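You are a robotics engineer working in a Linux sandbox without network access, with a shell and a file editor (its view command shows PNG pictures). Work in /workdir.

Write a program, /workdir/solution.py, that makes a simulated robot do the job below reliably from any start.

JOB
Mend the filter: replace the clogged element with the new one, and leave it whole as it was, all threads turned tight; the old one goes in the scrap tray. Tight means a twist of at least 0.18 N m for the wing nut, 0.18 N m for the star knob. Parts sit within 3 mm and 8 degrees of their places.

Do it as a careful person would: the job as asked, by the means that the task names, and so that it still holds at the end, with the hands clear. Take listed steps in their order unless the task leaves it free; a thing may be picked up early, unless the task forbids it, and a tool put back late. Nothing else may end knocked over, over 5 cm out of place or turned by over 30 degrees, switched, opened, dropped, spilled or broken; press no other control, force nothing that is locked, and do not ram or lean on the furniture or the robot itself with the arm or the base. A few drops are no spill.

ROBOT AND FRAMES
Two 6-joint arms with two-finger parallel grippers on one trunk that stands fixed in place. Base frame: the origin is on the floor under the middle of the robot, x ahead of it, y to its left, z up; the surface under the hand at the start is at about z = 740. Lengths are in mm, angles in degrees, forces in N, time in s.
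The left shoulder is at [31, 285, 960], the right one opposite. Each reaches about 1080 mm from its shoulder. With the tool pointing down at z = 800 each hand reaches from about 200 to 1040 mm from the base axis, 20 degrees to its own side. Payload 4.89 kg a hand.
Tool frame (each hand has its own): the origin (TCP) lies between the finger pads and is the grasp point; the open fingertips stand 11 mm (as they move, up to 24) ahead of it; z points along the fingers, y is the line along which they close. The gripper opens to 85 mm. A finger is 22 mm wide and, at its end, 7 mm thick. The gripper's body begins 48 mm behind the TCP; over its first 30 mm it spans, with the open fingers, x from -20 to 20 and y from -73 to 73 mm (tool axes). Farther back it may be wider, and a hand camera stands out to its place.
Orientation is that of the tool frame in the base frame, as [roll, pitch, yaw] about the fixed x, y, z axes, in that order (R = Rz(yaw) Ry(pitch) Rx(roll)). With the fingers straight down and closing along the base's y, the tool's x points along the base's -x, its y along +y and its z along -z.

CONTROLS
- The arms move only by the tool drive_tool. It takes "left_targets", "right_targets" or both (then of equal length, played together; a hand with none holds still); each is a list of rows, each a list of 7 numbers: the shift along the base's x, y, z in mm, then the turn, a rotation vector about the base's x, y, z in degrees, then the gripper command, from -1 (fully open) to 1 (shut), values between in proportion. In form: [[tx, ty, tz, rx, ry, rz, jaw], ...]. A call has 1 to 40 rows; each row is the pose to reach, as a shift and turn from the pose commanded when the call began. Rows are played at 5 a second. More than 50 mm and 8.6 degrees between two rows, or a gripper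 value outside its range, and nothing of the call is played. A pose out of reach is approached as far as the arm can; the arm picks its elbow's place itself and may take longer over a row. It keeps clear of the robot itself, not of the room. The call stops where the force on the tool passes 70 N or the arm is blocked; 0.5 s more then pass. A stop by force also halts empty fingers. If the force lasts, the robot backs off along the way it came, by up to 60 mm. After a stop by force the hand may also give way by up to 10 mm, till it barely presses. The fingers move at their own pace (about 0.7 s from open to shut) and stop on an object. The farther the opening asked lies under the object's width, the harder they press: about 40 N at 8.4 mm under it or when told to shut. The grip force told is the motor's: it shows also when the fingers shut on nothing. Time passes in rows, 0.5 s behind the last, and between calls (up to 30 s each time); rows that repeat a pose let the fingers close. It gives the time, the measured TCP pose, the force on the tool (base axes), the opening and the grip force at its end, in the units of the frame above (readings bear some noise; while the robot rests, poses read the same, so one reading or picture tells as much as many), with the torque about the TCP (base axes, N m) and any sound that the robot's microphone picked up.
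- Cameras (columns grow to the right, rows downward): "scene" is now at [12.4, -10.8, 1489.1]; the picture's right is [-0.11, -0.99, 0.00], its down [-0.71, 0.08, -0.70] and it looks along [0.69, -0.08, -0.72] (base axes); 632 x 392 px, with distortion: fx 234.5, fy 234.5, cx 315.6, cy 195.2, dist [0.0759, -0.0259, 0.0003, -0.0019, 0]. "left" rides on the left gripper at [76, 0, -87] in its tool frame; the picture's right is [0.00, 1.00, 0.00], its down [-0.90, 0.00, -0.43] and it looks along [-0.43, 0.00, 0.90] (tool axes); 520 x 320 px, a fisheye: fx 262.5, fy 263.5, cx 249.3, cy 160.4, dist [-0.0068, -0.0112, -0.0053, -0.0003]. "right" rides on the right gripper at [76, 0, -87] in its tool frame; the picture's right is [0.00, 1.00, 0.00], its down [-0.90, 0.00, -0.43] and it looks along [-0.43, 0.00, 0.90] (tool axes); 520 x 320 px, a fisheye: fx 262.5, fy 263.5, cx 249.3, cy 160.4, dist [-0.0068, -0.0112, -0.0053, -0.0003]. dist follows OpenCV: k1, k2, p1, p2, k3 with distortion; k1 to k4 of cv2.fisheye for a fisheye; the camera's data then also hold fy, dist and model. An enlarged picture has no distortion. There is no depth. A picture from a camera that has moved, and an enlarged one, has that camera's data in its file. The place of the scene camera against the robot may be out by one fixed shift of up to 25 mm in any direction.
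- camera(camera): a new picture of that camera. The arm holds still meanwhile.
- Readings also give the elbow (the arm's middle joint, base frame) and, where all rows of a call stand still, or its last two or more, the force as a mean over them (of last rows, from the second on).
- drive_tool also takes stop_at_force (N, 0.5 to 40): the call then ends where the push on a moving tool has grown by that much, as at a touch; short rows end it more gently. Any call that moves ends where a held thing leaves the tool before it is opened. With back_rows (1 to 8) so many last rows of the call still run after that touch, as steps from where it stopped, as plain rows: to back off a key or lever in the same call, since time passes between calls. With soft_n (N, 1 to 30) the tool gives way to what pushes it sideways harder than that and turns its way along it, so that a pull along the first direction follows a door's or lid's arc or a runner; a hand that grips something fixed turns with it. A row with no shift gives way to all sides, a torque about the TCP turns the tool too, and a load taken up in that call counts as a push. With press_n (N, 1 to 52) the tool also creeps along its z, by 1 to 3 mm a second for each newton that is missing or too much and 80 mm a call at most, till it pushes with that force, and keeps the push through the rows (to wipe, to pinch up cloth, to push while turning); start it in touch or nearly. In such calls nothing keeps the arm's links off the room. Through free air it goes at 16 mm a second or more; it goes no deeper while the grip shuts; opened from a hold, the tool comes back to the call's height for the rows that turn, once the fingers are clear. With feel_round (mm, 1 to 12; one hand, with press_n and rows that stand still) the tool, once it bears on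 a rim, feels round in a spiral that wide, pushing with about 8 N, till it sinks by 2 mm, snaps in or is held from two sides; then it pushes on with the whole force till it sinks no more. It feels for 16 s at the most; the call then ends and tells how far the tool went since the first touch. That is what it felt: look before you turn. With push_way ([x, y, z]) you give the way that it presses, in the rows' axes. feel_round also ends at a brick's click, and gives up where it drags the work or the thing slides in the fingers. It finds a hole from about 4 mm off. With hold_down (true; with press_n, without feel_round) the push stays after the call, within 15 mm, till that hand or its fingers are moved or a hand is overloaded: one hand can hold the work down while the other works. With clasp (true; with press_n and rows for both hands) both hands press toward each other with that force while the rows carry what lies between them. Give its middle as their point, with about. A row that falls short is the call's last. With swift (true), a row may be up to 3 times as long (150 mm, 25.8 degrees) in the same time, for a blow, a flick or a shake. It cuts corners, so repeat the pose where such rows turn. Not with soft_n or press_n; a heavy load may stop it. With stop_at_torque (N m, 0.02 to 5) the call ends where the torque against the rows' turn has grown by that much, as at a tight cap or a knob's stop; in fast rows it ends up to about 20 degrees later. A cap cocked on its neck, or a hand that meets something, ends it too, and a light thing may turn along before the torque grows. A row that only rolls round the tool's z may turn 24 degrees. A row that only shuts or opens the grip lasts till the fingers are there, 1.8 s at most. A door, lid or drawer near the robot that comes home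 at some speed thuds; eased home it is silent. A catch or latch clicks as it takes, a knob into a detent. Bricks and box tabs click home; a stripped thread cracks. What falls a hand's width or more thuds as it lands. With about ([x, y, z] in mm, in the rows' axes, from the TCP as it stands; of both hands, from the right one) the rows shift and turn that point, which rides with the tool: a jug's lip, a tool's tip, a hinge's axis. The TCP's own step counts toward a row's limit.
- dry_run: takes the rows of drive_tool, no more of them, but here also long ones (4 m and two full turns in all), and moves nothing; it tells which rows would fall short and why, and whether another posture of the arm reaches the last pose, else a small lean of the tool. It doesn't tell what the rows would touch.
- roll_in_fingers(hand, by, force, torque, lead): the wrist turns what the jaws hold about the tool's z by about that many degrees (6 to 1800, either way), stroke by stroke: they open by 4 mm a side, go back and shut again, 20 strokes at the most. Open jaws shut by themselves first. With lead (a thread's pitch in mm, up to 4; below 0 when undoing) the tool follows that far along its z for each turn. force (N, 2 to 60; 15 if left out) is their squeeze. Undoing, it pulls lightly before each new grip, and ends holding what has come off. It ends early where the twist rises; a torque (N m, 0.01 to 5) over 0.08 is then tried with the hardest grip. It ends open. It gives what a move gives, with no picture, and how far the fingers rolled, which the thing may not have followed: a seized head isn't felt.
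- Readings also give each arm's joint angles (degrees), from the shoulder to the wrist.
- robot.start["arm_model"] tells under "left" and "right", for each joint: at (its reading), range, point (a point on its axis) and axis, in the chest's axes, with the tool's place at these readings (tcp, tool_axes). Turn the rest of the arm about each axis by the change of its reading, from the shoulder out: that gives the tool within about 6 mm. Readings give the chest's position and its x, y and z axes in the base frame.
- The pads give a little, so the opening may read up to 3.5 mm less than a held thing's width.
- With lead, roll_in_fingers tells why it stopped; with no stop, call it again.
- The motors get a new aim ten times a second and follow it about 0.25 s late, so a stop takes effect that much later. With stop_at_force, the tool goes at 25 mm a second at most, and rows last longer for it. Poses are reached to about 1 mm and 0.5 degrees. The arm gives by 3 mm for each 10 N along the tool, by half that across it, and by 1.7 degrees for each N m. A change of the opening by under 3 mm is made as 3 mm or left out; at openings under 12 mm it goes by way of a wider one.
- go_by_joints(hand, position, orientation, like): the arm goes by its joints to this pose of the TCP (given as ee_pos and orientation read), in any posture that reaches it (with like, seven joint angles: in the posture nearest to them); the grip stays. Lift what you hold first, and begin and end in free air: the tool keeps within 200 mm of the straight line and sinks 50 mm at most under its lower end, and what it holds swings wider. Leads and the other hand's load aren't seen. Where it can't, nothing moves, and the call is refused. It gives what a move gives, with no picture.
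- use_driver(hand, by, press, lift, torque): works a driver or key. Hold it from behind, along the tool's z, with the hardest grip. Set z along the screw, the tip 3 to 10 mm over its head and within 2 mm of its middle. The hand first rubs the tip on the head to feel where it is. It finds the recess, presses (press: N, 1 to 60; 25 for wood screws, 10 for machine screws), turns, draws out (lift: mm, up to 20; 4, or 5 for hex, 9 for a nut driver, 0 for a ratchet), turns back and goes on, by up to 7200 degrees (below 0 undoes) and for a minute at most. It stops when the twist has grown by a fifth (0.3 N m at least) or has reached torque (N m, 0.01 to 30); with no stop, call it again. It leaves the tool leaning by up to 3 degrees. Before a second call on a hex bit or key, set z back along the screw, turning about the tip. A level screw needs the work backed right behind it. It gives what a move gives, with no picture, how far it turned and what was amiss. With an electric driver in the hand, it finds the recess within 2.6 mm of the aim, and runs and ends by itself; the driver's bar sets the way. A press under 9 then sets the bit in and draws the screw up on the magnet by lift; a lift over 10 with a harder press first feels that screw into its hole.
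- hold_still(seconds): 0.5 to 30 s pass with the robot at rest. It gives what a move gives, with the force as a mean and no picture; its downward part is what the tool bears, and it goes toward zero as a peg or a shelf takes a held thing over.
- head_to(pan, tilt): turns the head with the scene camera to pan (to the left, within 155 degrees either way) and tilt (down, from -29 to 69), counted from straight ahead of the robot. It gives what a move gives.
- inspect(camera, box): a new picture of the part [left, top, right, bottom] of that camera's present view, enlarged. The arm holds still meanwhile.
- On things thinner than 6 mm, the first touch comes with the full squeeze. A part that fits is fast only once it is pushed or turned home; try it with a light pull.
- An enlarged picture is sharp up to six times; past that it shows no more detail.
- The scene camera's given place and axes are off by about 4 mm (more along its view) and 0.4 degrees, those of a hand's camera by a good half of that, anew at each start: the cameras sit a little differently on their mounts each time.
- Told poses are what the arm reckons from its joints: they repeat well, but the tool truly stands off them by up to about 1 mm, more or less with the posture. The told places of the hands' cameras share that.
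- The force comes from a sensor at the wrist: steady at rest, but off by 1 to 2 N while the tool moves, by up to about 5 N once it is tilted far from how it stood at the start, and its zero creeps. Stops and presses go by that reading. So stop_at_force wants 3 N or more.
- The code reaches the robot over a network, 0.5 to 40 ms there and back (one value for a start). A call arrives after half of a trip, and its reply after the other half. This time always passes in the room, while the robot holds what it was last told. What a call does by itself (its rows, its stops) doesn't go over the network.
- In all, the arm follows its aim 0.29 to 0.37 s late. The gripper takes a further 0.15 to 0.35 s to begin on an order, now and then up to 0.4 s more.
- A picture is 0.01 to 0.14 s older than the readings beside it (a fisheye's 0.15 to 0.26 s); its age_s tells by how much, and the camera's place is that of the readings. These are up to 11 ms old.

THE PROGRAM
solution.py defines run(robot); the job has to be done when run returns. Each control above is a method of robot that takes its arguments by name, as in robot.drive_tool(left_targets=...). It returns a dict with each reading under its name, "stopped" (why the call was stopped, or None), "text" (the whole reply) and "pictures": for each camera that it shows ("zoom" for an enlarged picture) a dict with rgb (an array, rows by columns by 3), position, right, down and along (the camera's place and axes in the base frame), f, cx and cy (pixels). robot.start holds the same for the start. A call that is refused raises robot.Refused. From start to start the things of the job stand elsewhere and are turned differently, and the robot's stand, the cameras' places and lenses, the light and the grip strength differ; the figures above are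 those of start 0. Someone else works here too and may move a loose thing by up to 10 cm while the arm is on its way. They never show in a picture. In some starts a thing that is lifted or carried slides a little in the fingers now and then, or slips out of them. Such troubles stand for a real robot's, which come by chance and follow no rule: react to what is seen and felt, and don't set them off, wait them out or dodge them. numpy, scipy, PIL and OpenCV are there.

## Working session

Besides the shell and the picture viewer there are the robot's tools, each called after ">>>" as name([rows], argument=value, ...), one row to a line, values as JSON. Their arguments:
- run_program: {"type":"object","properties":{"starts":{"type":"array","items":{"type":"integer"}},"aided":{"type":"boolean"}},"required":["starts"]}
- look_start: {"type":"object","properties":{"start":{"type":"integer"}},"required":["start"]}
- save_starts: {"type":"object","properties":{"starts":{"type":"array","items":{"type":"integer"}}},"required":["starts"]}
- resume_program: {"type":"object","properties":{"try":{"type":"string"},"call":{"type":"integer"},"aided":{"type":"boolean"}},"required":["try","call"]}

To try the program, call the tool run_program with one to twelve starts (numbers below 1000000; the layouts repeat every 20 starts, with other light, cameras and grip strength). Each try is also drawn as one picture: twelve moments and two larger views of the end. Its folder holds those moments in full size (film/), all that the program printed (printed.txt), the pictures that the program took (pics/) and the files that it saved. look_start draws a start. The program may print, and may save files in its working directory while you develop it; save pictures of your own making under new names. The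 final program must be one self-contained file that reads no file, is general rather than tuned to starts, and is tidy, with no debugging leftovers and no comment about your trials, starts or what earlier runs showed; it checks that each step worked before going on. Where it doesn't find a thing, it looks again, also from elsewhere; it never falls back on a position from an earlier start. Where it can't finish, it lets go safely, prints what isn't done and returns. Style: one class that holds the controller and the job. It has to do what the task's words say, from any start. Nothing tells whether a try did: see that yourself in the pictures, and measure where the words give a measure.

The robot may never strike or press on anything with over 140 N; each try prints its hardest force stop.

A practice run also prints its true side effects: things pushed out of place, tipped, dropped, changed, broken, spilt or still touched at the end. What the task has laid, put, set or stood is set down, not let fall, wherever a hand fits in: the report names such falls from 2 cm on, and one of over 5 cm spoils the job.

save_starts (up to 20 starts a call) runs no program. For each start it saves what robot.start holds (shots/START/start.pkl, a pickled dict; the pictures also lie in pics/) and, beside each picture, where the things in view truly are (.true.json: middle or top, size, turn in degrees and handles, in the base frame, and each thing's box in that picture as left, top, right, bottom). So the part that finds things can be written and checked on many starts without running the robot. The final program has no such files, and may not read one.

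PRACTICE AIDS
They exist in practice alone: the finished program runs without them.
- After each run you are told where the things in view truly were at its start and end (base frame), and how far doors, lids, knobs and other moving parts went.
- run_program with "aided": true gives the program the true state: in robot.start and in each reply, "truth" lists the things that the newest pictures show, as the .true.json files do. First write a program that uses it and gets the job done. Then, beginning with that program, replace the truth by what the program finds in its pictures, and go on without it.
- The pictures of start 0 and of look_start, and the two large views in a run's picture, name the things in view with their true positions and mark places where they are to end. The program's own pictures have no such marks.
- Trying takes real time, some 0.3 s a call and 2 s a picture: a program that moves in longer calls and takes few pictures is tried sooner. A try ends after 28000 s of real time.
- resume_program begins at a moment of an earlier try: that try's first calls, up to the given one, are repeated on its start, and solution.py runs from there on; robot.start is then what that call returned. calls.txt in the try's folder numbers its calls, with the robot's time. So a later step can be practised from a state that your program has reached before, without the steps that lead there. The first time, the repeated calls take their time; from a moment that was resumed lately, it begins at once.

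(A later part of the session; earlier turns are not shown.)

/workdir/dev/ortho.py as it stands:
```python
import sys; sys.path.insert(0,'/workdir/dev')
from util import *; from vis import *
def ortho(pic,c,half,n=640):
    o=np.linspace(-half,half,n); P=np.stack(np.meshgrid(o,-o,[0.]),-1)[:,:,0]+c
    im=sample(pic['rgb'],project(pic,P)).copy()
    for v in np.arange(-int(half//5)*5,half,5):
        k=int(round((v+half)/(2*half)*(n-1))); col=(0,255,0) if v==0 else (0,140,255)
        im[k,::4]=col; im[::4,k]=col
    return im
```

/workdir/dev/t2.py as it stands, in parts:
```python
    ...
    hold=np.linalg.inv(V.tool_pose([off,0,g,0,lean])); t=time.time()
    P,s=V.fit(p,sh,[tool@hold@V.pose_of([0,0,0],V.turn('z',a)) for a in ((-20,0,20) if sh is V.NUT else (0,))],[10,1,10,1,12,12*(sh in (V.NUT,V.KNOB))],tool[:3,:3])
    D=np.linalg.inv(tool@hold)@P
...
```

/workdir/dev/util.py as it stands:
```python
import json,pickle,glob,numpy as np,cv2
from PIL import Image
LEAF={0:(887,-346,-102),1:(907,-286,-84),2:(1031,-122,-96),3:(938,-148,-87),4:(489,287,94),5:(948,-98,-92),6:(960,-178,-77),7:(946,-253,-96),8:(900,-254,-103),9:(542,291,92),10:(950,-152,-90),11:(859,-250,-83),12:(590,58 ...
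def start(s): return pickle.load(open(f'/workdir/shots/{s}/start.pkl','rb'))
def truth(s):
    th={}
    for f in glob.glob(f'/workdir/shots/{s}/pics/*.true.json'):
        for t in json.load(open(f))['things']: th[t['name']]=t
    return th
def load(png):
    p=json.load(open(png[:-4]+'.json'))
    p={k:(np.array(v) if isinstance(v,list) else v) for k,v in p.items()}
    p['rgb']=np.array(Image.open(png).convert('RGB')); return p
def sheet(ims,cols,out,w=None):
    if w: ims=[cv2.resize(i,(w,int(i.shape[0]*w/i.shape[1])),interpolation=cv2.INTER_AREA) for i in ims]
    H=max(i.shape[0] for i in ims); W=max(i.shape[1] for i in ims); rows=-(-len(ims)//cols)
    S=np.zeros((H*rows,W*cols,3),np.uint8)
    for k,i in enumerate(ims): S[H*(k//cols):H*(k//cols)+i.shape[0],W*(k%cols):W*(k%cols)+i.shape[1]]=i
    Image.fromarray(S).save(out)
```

View /workdir/pics/m.png

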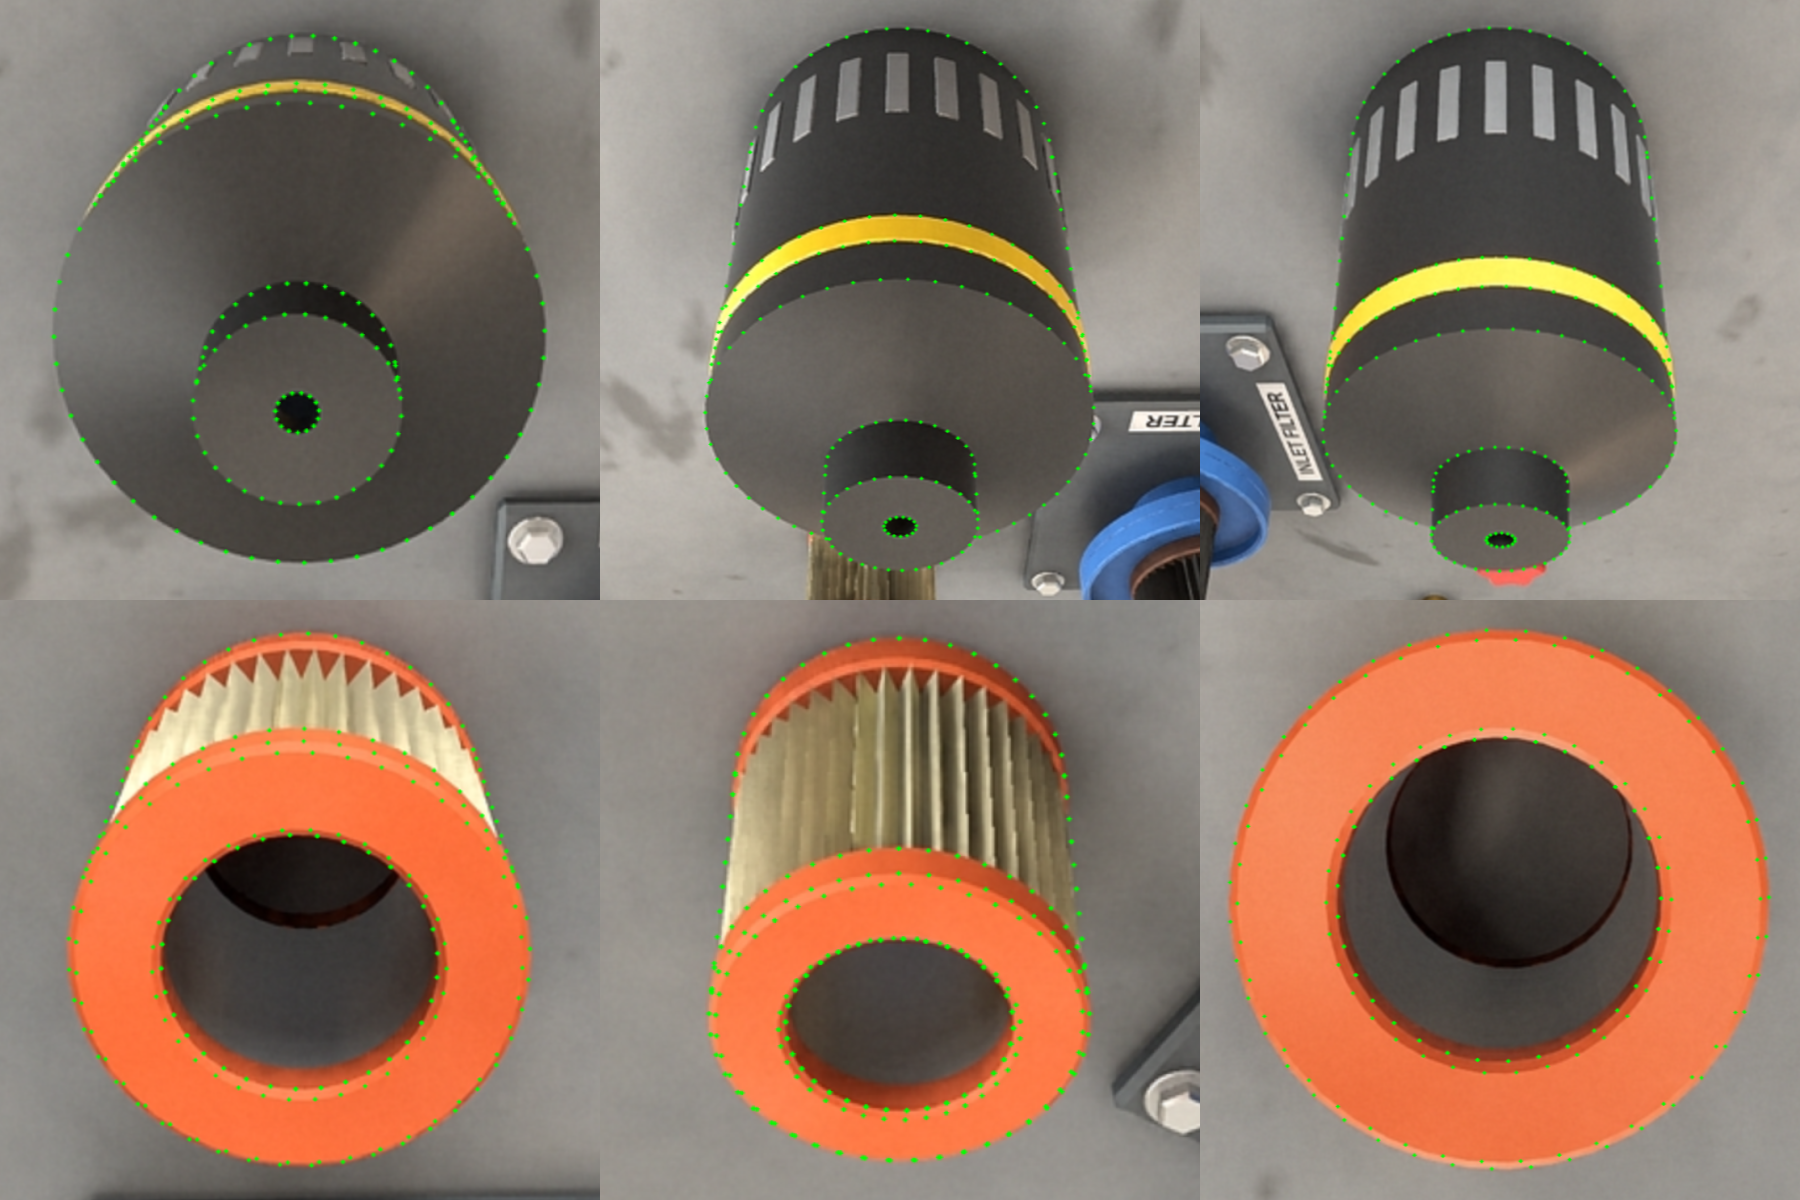

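```bash
cd /workdir && sed -i 's/12\*(sh in (V.NUT,V.KNOB))/12*(sh is V.NUT or sh is V.KNOB)/' dev/t2.py && python3 dev/t2.py
```

```text
007_start0/pics/022 [ 0.21 -0.01  0.27] [ 0.3   0.04 26.27] [-0.11  0.2  -0.92] 0.66 0.34
007_start0/pics/036 [-0.82  0.08  0.18] [ -0.68  -0.16 126.18] [0.11 0.06 0.  ] 0.58 0.34
007_start0/pics/074 [-0.75 -0.05  0.15] [-0.76 -0.14 20.15] [  0.25   0.04 -25.82] 0.68 0.7
007_start0/pics/090 [-1.63  0.04  1.88] [-1.17 -0.29 22.27] [0.92 1.29 0.01] 0.62 0.31
010_start0/pics/112 [-0.85 -0.45 -0.41] [-0.99 -0.1  63.59] [-0.31 -0.12  0.14] 0.73 0.29
010_start0/pics/128 [-0.97 -0.26  0.32] [-1.12 -0.16 64.32] [-0.09 -0.13  0.04] 0.75 0.29
010_start0/pics/156 [-1.26 -0.34  0.04] [-0.99  0.14 20.43] [-1.35  0.76 -0.01] 0.67 0.31
010_start0/pics/189 [-0.48 -0.09  0.62] [-0.44 -0.14 20.62] [ 0.14  0.13 -0.41] 0.69 0.69
011_start0/pics/293 [-5.28 -0.37 -1.23] [-4.56 -0.21 24.76] [-0.38  1.58 -1.46] 0.63 0.23
010_start0/pics/205 [ 0.11 -0.09 -0.26] [-0.03 -0.18 19.74] [ 0.27 -0.41 -0.59] 0.55 0.7
```

View /workdir/pics/m.png

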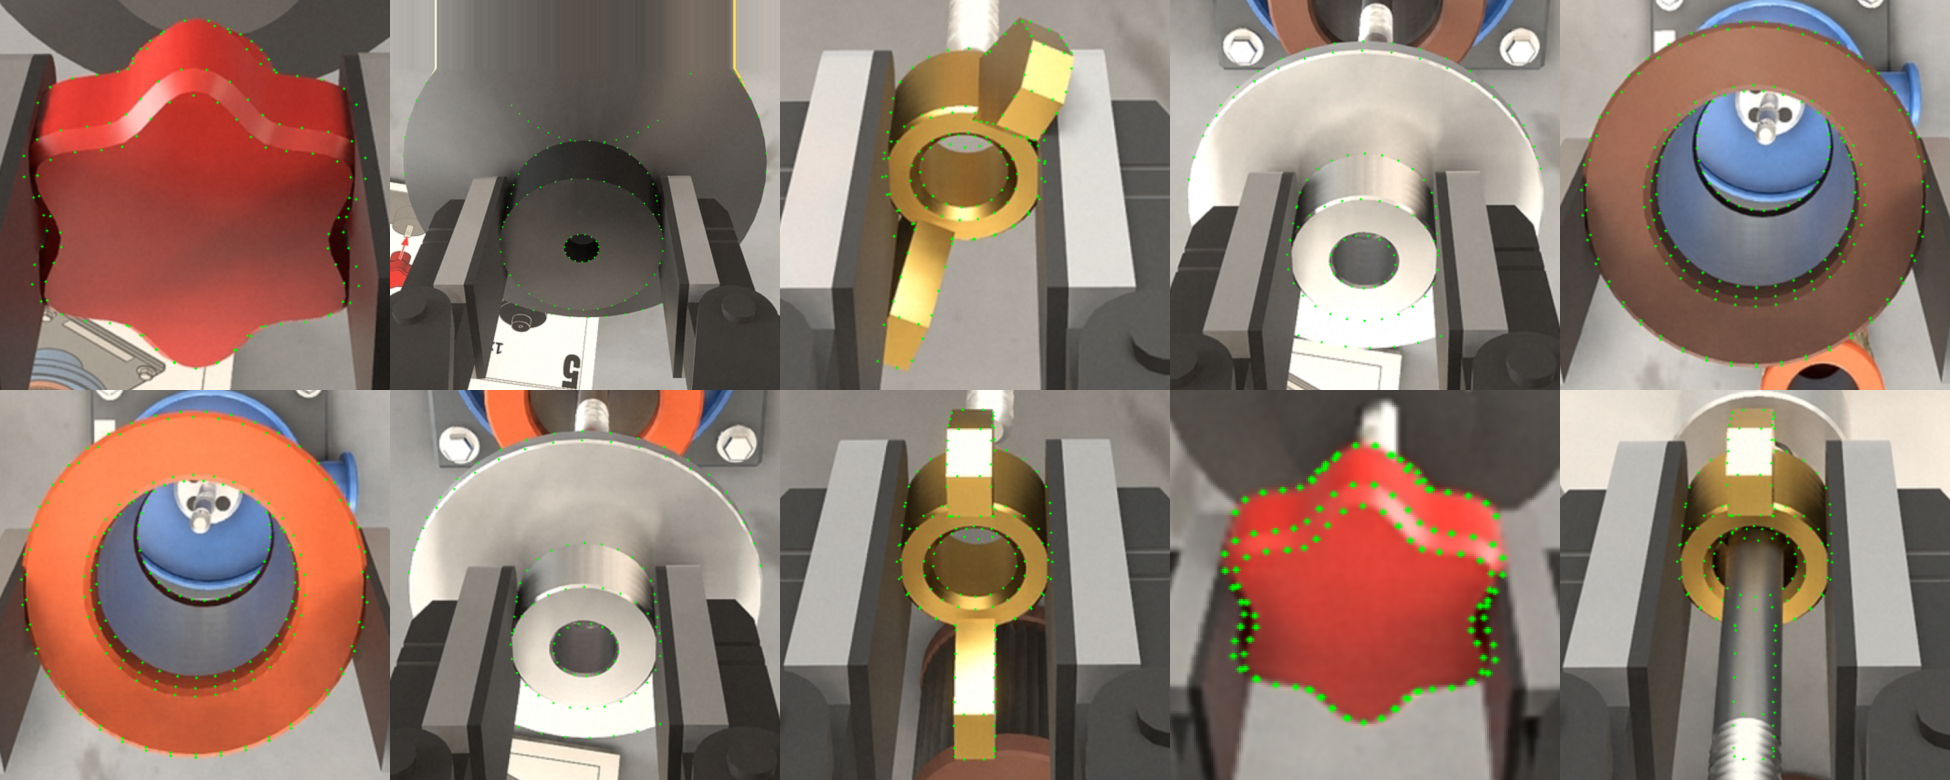

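```bash
cd /workdir && cat > dev/t1.py <<'EOF'
import sys; sys.path.insert(0,'/workdir/dev')
from ortho import *
ims=[]
for s,c in ((0,'left'),(7,'left'),(12,'right')):
    t=truth(s)['scrap']['top']; ims.append(ortho(start(s)['pictures'][c],[t[0],t[1],770],100,560))
sheet(ims,3,'/workdir/pics/m.png')
EOF
python3 dev/t1.py
```

```text
(no output)
```

View /workdir/pics/m.png

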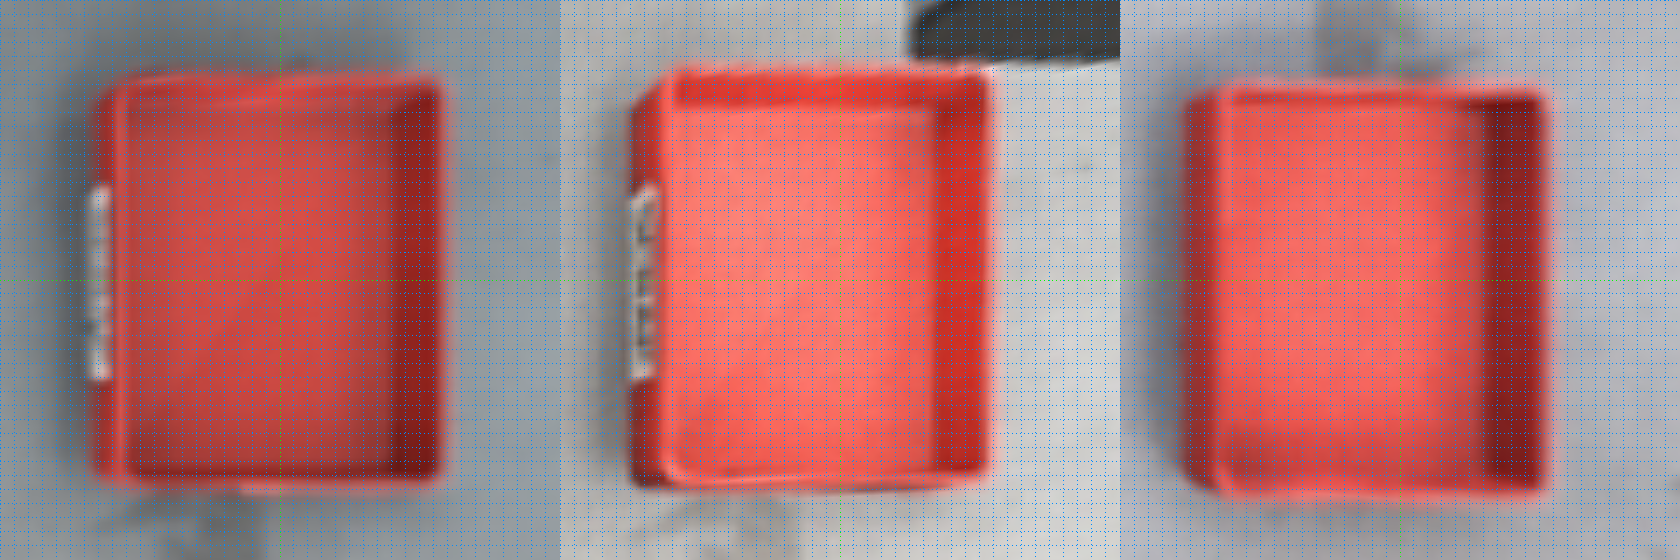

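```bash
cd /workdir && ls -la . src dev runs && cat src/a_vision.py && cat src/b_things.py
```

```text
.:
total 48
drwxr-xr-x  8 agent agent 4096 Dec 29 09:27 .
drwxr-xr-x 22 root  root  4096 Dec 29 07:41 ..
drwxr-xr-x  2 agent agent 4096 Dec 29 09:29 dev
drwxr-xr-x  2 agent agent 4096 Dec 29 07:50 pics
drwxr-xr-x 26 agent agent 4096 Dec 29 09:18 runs
drwxr-xr-x 22 agent agent 4096 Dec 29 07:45 shots
-rw-r--r--  1 agent agent 9050 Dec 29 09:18 solution.py
drwxr-xr-x  2 agent agent 4096 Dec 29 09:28 src
drwxr-xr-x  3 agent agent 4096 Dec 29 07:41 start0
-rw-r--r--  1 agent agent  967 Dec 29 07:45 summ.py

dev:
total 80
drwxr-xr-x 2 agent agent 4096 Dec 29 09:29 .
drwxr-xr-x 8 agent agent 4096 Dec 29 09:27 ..
-rw-r--r-- 1 agent agent 2943 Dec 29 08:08 b2.py
-rw-r--r-- 1 agent agent 1340 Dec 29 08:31 b3.py
-rw-r--r-- 1 agent agent 2937 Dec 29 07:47 base.py
-rw-r--r-- 1 agent agent  176 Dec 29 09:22 cam0.npy
-rw-r--r-- 1 agent agent 2334 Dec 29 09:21 dims.py
-rw-r--r-- 1 agent agent 2499 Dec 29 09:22 dims2.py
-rw-r--r-- 1 agent agent  833 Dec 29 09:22 dims3.py
-rw-r--r-- 1 agent agent  893 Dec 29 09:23 dims4.py
-rw-r--r-- 1 agent agent 3476 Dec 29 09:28 dims5.py
-rw-r--r-- 1 agent agent 1830 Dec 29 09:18 e1.py
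-rw-r--r-- 1 agent agent  628 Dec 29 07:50 mont.py
-rw-r--r-- 1 agent agent  426 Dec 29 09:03 ortho.py
-rw-r--r-- 1 agent agent  256 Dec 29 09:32 t1.py
-rw-r--r-- 1 agent agent 1564 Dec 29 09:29 t2.py
-rw-r--r-- 1 agent agent  873 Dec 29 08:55 t_leaf.py
-rw-r--r-- 1 agent agent 1183 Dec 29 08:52 util.py
-rw-r--r-- 1 agent agent 5378 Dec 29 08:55 vis.py

runs:
total 104
drwxr-xr-x 26 agent agent 4096 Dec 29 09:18 .
drwxr-xr-x  8 agent agent 4096 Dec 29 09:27 ..
drwxr-xr-x  4 agent agent 4096 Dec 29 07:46 002_start0
drwxr-xr-x  4 agent agent 4096 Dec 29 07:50 003_start0
drwxr-xr-x  4 agent agent 4096 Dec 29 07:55 004_start0
drwxr-xr-x  4 agent agent 4096 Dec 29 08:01 005_start0
drwxr-xr-x  4 agent agent 4096 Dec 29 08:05 006_start0
drwxr-xr-x  4 agent agent 4096 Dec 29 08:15 007_start0
drwxr-xr-x  4 agent agent 4096 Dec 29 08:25 008_start0
drwxr-xr-x  4 agent agent 4096 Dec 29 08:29 009_start1
drwxr-xr-x  4 agent agent 4096 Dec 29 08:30 009_start10
drwxr-xr-x  4 agent agent 4096 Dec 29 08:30 009_start11
drwxr-xr-x  4 agent agent 4096 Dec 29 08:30 009_start12
drwxr-xr-x  4 agent agent 4096 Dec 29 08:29 009_start2
drwxr-xr-x  4 agent agent 4096 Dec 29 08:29 009_start3
drwxr-xr-x  4 agent agent 4096 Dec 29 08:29 009_start4
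drwxr-xr-x  4 agent agent 4096 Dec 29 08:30 009_start5
drwxr-xr-x  4 agent agent 4096 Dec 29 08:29 009_start6
drwxr-xr-x  4 agent agent 4096 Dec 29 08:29 009_start7
drwxr-xr-x  4 agent agent 4096 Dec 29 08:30 009_start8
drwxr-xr-x  4 agent agent 4096 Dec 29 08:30 009_start9
drwxr-xr-x  4 agent agent 4096 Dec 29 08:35 010_start0
drwxr-xr-x  4 agent agent 4096 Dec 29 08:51 011_start0
drwxr-xr-x  4 agent agent 4096 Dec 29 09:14 012_start0
drwxr-xr-x  4 agent agent 4096 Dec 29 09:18 013_start0
drwxr-xr-x  4 agent agent 4096 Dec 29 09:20 014_start0

src:
total 28
drwxr-xr-x 2 agent agent  4096 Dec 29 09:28 .
drwxr-xr-x 8 agent agent  4096 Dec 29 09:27 ..
-rw-r--r-- 1 agent agent 13983 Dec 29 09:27 a_vision.py
-rw-r--r-- 1 agent agent  1203 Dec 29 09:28 b_things.py
"""Mend the filter: take it apart, scrap the clogged element, fit the new one and screw it together.

Lengths are in mm and angles in degrees. A pose is a 4 x 4 matrix in the base frame; a part's origin is
the middle of its foot. An aim is a tool pose as (x, y, z, yaw, lean): at yaw and lean 0 the fingers
point down with the camera on the robot's side, and a lean tips the hand's body away from its camera.
"""

import itertools
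import math
from types import SimpleNamespace

import cv2
import numpy as np
from scipy.optimize import least_squares
from scipy.spatial import cKDTree
from scipy.spatial.transform import Rotation

UP = np.array([0.0, 0.0, 1.0])
TIP = 24.0  # the fingertips, ahead of the TCP


# ---------------------------------------------------------------- poses

def turn(axes, degrees):
    return Rotation.from_euler(axes, degrees, degrees=True).as_matrix()


def pose_of(position, rotation=np.eye(3)):
    pose = np.zeros(np.broadcast_shapes(np.shape(position)[:-1], rotation.shape[:-2]) + (4, 4))
    pose[..., :3, :3], pose[..., :3, 3], pose[..., 3, 3] = rotation, position, 1
    return pose


def placed(pose, points):
    """Points of a thing's own frame, for one pose of it or for each of many."""
    origin = pose[:3, 3] if pose.ndim == 2 else pose[:, None, :3, 3]
    return points @ np.swapaxes(pose[..., :3, :3], -1, -2) + origin


def tool_pose(aim):
    aim = np.asarray(aim, float)
    return pose_of(aim[..., :3], turn("yz", aim[..., [4, 3]]) * [-1, 1, -1])


def raised(aim, by):
    return aim + np.array([0, 0, by, 0, 0])


def wrap(angle, period=360):
    return (angle + period / 2) % period - period / 2


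def heading(pose):
    return math.degrees(math.atan2(-pose[0, 1], pose[1, 1]))


def apart(a, b):
    return math.dist(a[:2], b[:2])


def ring(radius, z, count):
    angle = np.linspace(0, 2 * np.pi, count, endpoint=False)
    return np.stack([radius * np.cos(angle), radius * np.sin(angle), np.full(count, float(z))], -1)


def grid(centre, reach, step):
    offsets = np.arange(-reach, reach + 1e-6, step)
    return np.stack(np.meshgrid(offsets, offsets, [0.0], indexing="ij"), -1)[:, :, 0] + centre


# ---------------------------------------------------------------- shapes

def edges_along(corners, spacing):
    """Pairs of close points along a line of straight edges: a point, and which way the edge runs."""
    pairs = []
    for a, b in zip(np.array(corners[:-1], float), np.array(corners[1:], float)):
        length = np.linalg.norm(b - a)
        count = max(1, round(length / spacing))
        points = a + np.outer((np.arange(count) + 0.5) / count, b - a)
        pairs.append(np.stack([points, points + 0.2 * (b - a) / length], 1))
    return np.concatenate(pairs)


def lobe_depth(points, lobes):
    """How far a star's six lobes stand out from its mean radius at these points."""
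    x, y, z = np.moveaxis(points, -1, 0)
    return lobes * np.cos(6 * np.arctan2(y, x)) * (np.hypot(x, y) > 11)


def section_image(corners):
    """A shape's section, drawn a little thin at ten pixels to the millimetre."""
    image = cv2.fillPoly(np.zeros((1300, 500), np.uint8), [np.int32(np.array(corners) * 10 + 5)], 1)
    return cv2.erode(image, np.ones((3, 3), np.uint8))


def turned_shape(profile, rims, lobes=0.0, wing=None):
    """A part turned from a profile of (radius, height), with the rims on it that show as edges."""
    radius, height = np.max(profile + (wing or []), 0) + [lobes, 0]
    edges = []
    for r, z in rims:
        points = ring(r, z, round(8 * math.sqrt(r) * (1.5 if lobes else 1)))
        pairs = np.stack([points, points @ turn("z", 1).T], 1)
        edges.append(pairs + pairs * [1, 1, 0] * lobe_depth(pairs, lobes)[..., None] / r)
    for side in (-1, 1) if wing else ():
        edges += [edges_along([(side * r, y, z) for r, z in wing], 2.5) for y in (-2, 2)]
        edges += [edges_along([(side * r, -2, z), (side * r, 2, z)], 2) for r, z in wing[1:-1]]
    walls = [(a, b) for a, b in zip(profile, profile[1:]) if b[1] - a[1] > 5 and not (lobes and a[0] > 11)]
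    skin = edges_along([(r, 0, z) for r, z in profile + (wing or [])], 12)[:, 0]
    cloud = np.concatenate([ring(r + lobes, z, 3 + int(r / 2)) for r, _, z in skin])
    return SimpleNamespace(edges=np.concatenate(edges), walls=walls, lobes=lobes, radius=radius, height=height,
                           body=section_image(profile), wing=section_image(wing) if wing else None,
                           middle=UP * height / 2, size=math.hypot(radius, height / 2), cloud=cloud)


def flat_shape(lines, faces, spacing):
    """A thing given by lines of straight edges, and by faces as (corner, side, other side)."""
    cloud = np.concatenate([[np.add(corner, np.multiply(a, u) + np.multiply(b, v))
                             for u in np.linspace(0, 1, 2 + int(np.linalg.norm(a) / 14))
                             for v in np.linspace(0, 1, 2 + int(np.linalg.norm(b) / 14))]
                            for corner, a, b in faces])
    radius, height = np.hypot(cloud[:, 0], cloud[:, 1]).max(), cloud[:, 2].max()
    return SimpleNamespace(edges=np.concatenate([edges_along(line, spacing) for line in lines]), body=None,
                           radius=radius, height=height, middle=UP * height / 2,
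                           size=math.hypot(radius, height / 2), cloud=cloud)


def inside(shape, points):
    def within(section, r):
        return section[np.clip(points[..., 2] * 10 + 5.5, 0, 1299).astype(int),
                       np.clip(r * 10 + 5.5, 0, 499).astype(int)] > 0

    solid = within(shape.body, np.hypot(points[..., 0], points[..., 1]) - lobe_depth(points, shape.lobes))
    if shape.wing is not None:
        solid |= within(shape.wing, abs(points[..., 0])) & (abs(points[..., 1]) < 1.85)
    return solid


def outline(shape, eye):
    """The edges and the sides of a shape that are seen from a point in its own frame."""
    if shape.body is None:
        return shape.edges
    edges = [shape.edges]
    for (r0, z0), (r1, z1) in shape.walls:
        cosine = (r0 + (r1 - r0) / (z1 - z0) * (eye[2] - z0)) / max(math.hypot(*eye[:2]), 1e-6)
        for side in (-1, 1) if abs(cosine) < 1 else ():
            way = turn("z", math.degrees(math.atan2(eye[1], eye[0]) + side * math.acos(cosine)))[:, 0]
            edges.append(edges_along([way * r0 + UP * z0, way * r1 + UP * z1], 3 + r0 / 8))
    edges = np.concatenate(edges)
    rays = eye - edges[:, 0]
    rays /= np.linalg.norm(rays, axis=1, keepdims=True)
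    steps = np.geomspace(0.8, 2 * shape.size, 50)
    return edges[~inside(shape, edges[:, :1] + steps[:, None] * rays[:, None]).any(1)]


# ---------------------------------------------------------------- pictures

def project(pic, points):
    """Pixels of base-frame points; far outside the picture for points behind the camera."""
    axes = np.array([pic["right"], pic["down"], pic["along"]], np.float32)
    x, y, z = np.moveaxis((points - pic["position"]).astype(np.float32) @ axes.T, -1, 0)
    r = np.maximum(np.hypot(x, y), 1e-6)
    k = [float(v) for v in pic.get("dist", [])]
    if pic.get("model") == "fisheye":
        angle = np.arctan2(r, z)
        a2 = np.minimum(angle * angle, 1.5)
        gain = angle * (1 + a2 * (k[0] + a2 * (k[1] + a2 * (k[2] + a2 * k[3])))) / r
    else:
        gain = 1 / np.maximum(z, 1e-3 * r)
        if k:
            r2 = np.minimum((r * gain) ** 2, 3.0)
            gain = gain * (1 + r2 * (k[0] + r2 * k[1]))
    return np.stack([pic["cx"] + pic["f"] * gain * x, pic["cy"] + pic.get("fy", pic["f"]) * gain * y], -1)


def sample(image, pixels):
    """Bilinear values of an image at pixels of any shape; zero outside."""
    flat = np.clip(pixels.reshape(-1, 2), -9, 9999).astype(np.float32)
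    count = len(flat)
    values = cv2.remap(image, np.resize(flat, (-(-count // 512), 512, 2)), None, cv2.INTER_LINEAR)
    return values.reshape((-1,) + image.shape[2:])[:count].reshape(pixels.shape[:-1] + image.shape[2:])


def in_view(pic, points):
    """Whether points lie in the picture and clear of the fingers of the hand that took it."""
    pixels = project(pic, points)
    seen = ((pixels > 2) & (pixels < np.array(pic["rgb"].shape[1::-1]) - 3)).all(-1)
    if "tool" in pic:
        to_tool = np.linalg.inv(pic["tool"])
        eye = placed(to_tool, pic["position"])
        rays = placed(to_tool, points) - eye
        length = np.linalg.norm(rays, axis=-1, keepdims=True)
        steps = np.arange(60, 180, 3.0)
        x, y, z = np.moveaxis(eye + (rays / length)[..., None, :] * steps[:, None], -1, 0)
        depth = abs(y) - pic["opening"] / 2
        finger = (abs(x) < np.where(z < -18, 20, 12)) & (z < TIP) & (depth < 10 + TIP - z)
        seen &= ~(finger & ((depth > 0.3) | (z < -45)) & (steps < length - 1)).any(-1)
    return seen


def edge_strength(pic, blur, pixels, normals):
    """How much more the picture changes along the normals than square to them."""
    if ("edges", blur) not in pic:
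        level = cv2.GaussianBlur(np.sqrt(pic["rgb"].astype(np.float32) / 255 + 0.02), (0, 0), blur)
        gx = cv2.Sobel(level, cv2.CV_32F, 1, 0, scale=blur / 8)
        gy = cv2.Sobel(level, cv2.CV_32F, 0, 1, scale=blur / 8)
        pic["edges", blur] = np.dstack([(gx * gx).mean(2), (gx * gy).mean(2), (gy * gy).mean(2)])
    xx, xy, yy = np.moveaxis(sample(pic["edges", blur], pixels), -1, 0)
    nx, ny = normals[..., 0], normals[..., 1]
    normal = xx * nx * nx + 2 * xy * nx * ny + yy * ny * ny
    return np.sqrt(np.maximum(normal - 3 * (xx + yy - normal), 0))


def across(pic, edges):
    """Pixels of edge points, and the edges' unit normals in the picture."""
    pixels = project(pic, edges)
    along = pixels[..., 1, :] - pixels[..., 0, :]
    along /= np.maximum(np.hypot(along[..., :1], along[..., 1:]), 1e-9)
    return pixels[..., 0, :], along[..., ::-1] * np.float32([-1, 1])


def edge_score(pic, blur, edges):
    """From 0 to 1: how well the picture shows these edges."""
    strength = edge_strength(pic, blur, *across(pic, edges))
    return (strength / (strength + 0.012)).mean(-1)


def nearest_edges(pic, pixels, normals, reach):
    """How far along each normal the next edge of the picture lies, and how clear it is."""
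    offsets = np.arange(-reach, reach + 0.1, 0.5)
    strength = edge_strength(pic, 1.2, pixels[:, None] + offsets[:, None] * normals[:, None], normals[:, None])
    before, here, after = strength[:, :-2], strength[:, 1:-1], strength[:, 2:]
    clear = here / (here + 0.012) * (here >= before) * (here > after) * np.exp(-(offsets[1:-1] / reach) ** 2)
    peak = offsets[1:-1] + np.clip(0.25 * (before - after) / np.minimum(before - 2 * here + after, -1e-9), -0.3, 0.3)
    best = np.arange(len(pixels)), clear.argmax(1)
    return peak[best], clear[best]


def seen_edges(pic, shape, pose):
    edges = outline(shape, placed(np.linalg.inv(pose), pic["position"]))
    return edges[in_view(pic, placed(pose, edges[:, 0]))]


def nudged(shape, pose, axes, change):
    """Poses shifted along the axes, and turned about them through the shape's middle."""
    middle = placed(pose, shape.middle)
    rotation = Rotation.from_rotvec(change[..., 3:] @ axes.T, degrees=True).as_matrix()
    return pose_of(middle + change[..., :3] @ axes.T + rotation @ (pose[:3, 3] - middle), rotation @ pose[:3, :3])


def rough_fit(pic, shape, guess, spread, axes):
    """Breeds poses round a guess in ever sharper views; gives the best with its score."""
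    edges = seen_edges(pic, shape, guess)
    if len(edges) < 20:
        return guess, 0.0
    points = edges[np.linspace(0, len(edges) - 1, min(len(edges), 110)).astype(int)].reshape(-1, 3)
    size = pic["f"] * shape.size / np.linalg.norm(placed(guess, shape.middle) - pic["position"])
    rng = np.random.default_rng(0)
    crowd = rng.uniform(-1, 1, (1500, 6)) * spread * np.sqrt(rng.random((1500, 1)))
    for blur in np.repeat(np.maximum(1.2, np.round(size / np.array([18, 30, 50, 90]))), 2):
        poses = nudged(shape, guess, axes, crowd)
        scores = edge_score(pic, blur, placed(poses, points).reshape(len(crowd), -1, 2, 3))
        order = np.argsort(-scores)[:30]
        a, b, c = crowd[order][rng.integers(30, size=(3, 400))]
        brood = a + 0.5 * (b - c) + rng.normal(size=a.shape) * spread * blur / size
        crowd = np.vstack([crowd[order], np.clip(brood, -1.3 * spread, 1.3 * spread)])
    return poses[order[0]], scores[order[0]]


def fine_fit(pic, shape, pose, spread, axes):
    """Draws a shape's edges onto the nearest ones of the picture; gives the pose and its score."""
    free = np.eye(6)[spread > 0]
    for reach in (5, 4, 3, 2):
        edges = seen_edges(pic, shape, pose)
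        if len(edges) < 20:
            return pose, 0.0
        pixels, normals = across(pic, placed(pose, edges))
        offsets, clear = nearest_edges(pic, pixels, normals, reach)
        slopes = np.stack([((project(pic, placed(nudged(shape, pose, axes, 0.1 * way), edges[:, 0])) - pixels)
                            * normals).sum(1) / 0.1 for way in free], 1)
        change = np.zeros(len(free))
        for _ in range(5):
            weights = clear ** 2 / (1 + ((slopes @ change - offsets) / (reach / 4)) ** 2)
            change = np.linalg.solve((slopes.T * weights) @ slopes + np.diag(2 / (free @ spread) ** 2),
                                     (slopes.T * weights) @ offsets)
        pose = nudged(shape, pose, axes, change @ free)
    return pose, edge_score(pic, 1.2, placed(pose, edges))


def fit(pic, shape, guesses, spread, axes=np.eye(3)):
    """The best pose of a shape near any of the guesses, and its score from 0 to 1.

    spread says how far it may be from them: three shifts along the axes and three turns about them.
    """
    spread = np.array(spread, float)
    rough = sorted((rough_fit(pic, shape, guess, spread, axes) for guess in guesses), key=lambda r: -r[1])
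    return max((fine_fit(pic, shape, pose, spread, axes) for pose, _ in rough[:3]), key=lambda r: r[1])


# ---------------------------------------------------------------- the things

KNOB = turned_shape(
    [(3.3, 0), (9, 0), (9, 14), (15.5, 14), (16.46, 15.1), (16.46, 24.1), (14.73, 26), (0, 26), (0, 14), (3.3, 14)],
    [(3.3, 0), (9, 0), (16.46, 15.1), (16.46, 24.1), (14.73, 26)], lobes=1.92)
HOOD = turned_shape(
    [(42, 0), (44.8, 0), (44.8, 100), (16.9, 110), (16.9, 126), (3.55, 126), (3.55, 107), (42, 97)],
    [(42, 0), (44.8, 0), (45, 80), (45, 88), (44.8, 100), (16.9, 110), (16.9, 126), (3.55, 126)])
NUT = turned_shape(
    [(4.3, 0), (7.95, 0), (7.95, 10.6), (7.55, 11), (5.2, 11), (4.3, 10.1)],
    [(4.3, 0), (7.95, 0), (7.95, 10.6), (7.55, 11), (5.2, 11), (4.3, 10.1)],
    wing=[(7.9, 2.1), (16.9, 8.1), (19.4, 16), (16.9, 20), (11.9, 19), (6.4, 11)])
PLATE = turned_shape(
    [(4.7, 0), (16.5, 0), (16.5, 5), (27.8, 5), (27.8, 8.3), (10.85, 8.3), (10.85, 20.4), (4.7, 20.4)],
    [(4.7, 0), (16.5, 0), (27.8, 5), (27.8, 8.3), (10.85, 8.3), (10.85, 20.4), (4.7, 20.4)])
ELEMENT = turned_shape(
    [(17.3, 0), (28.85, 0), (28.85, 63), (27.85, 64), (18.3, 64), (17.3, 63)],
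    [(17.3, 0), (28.85, 1), (28.85, 57.3), (28.85, 63), (27.85, 64), (18.3, 64), (17.3, 63), (17.3, 58)])
```

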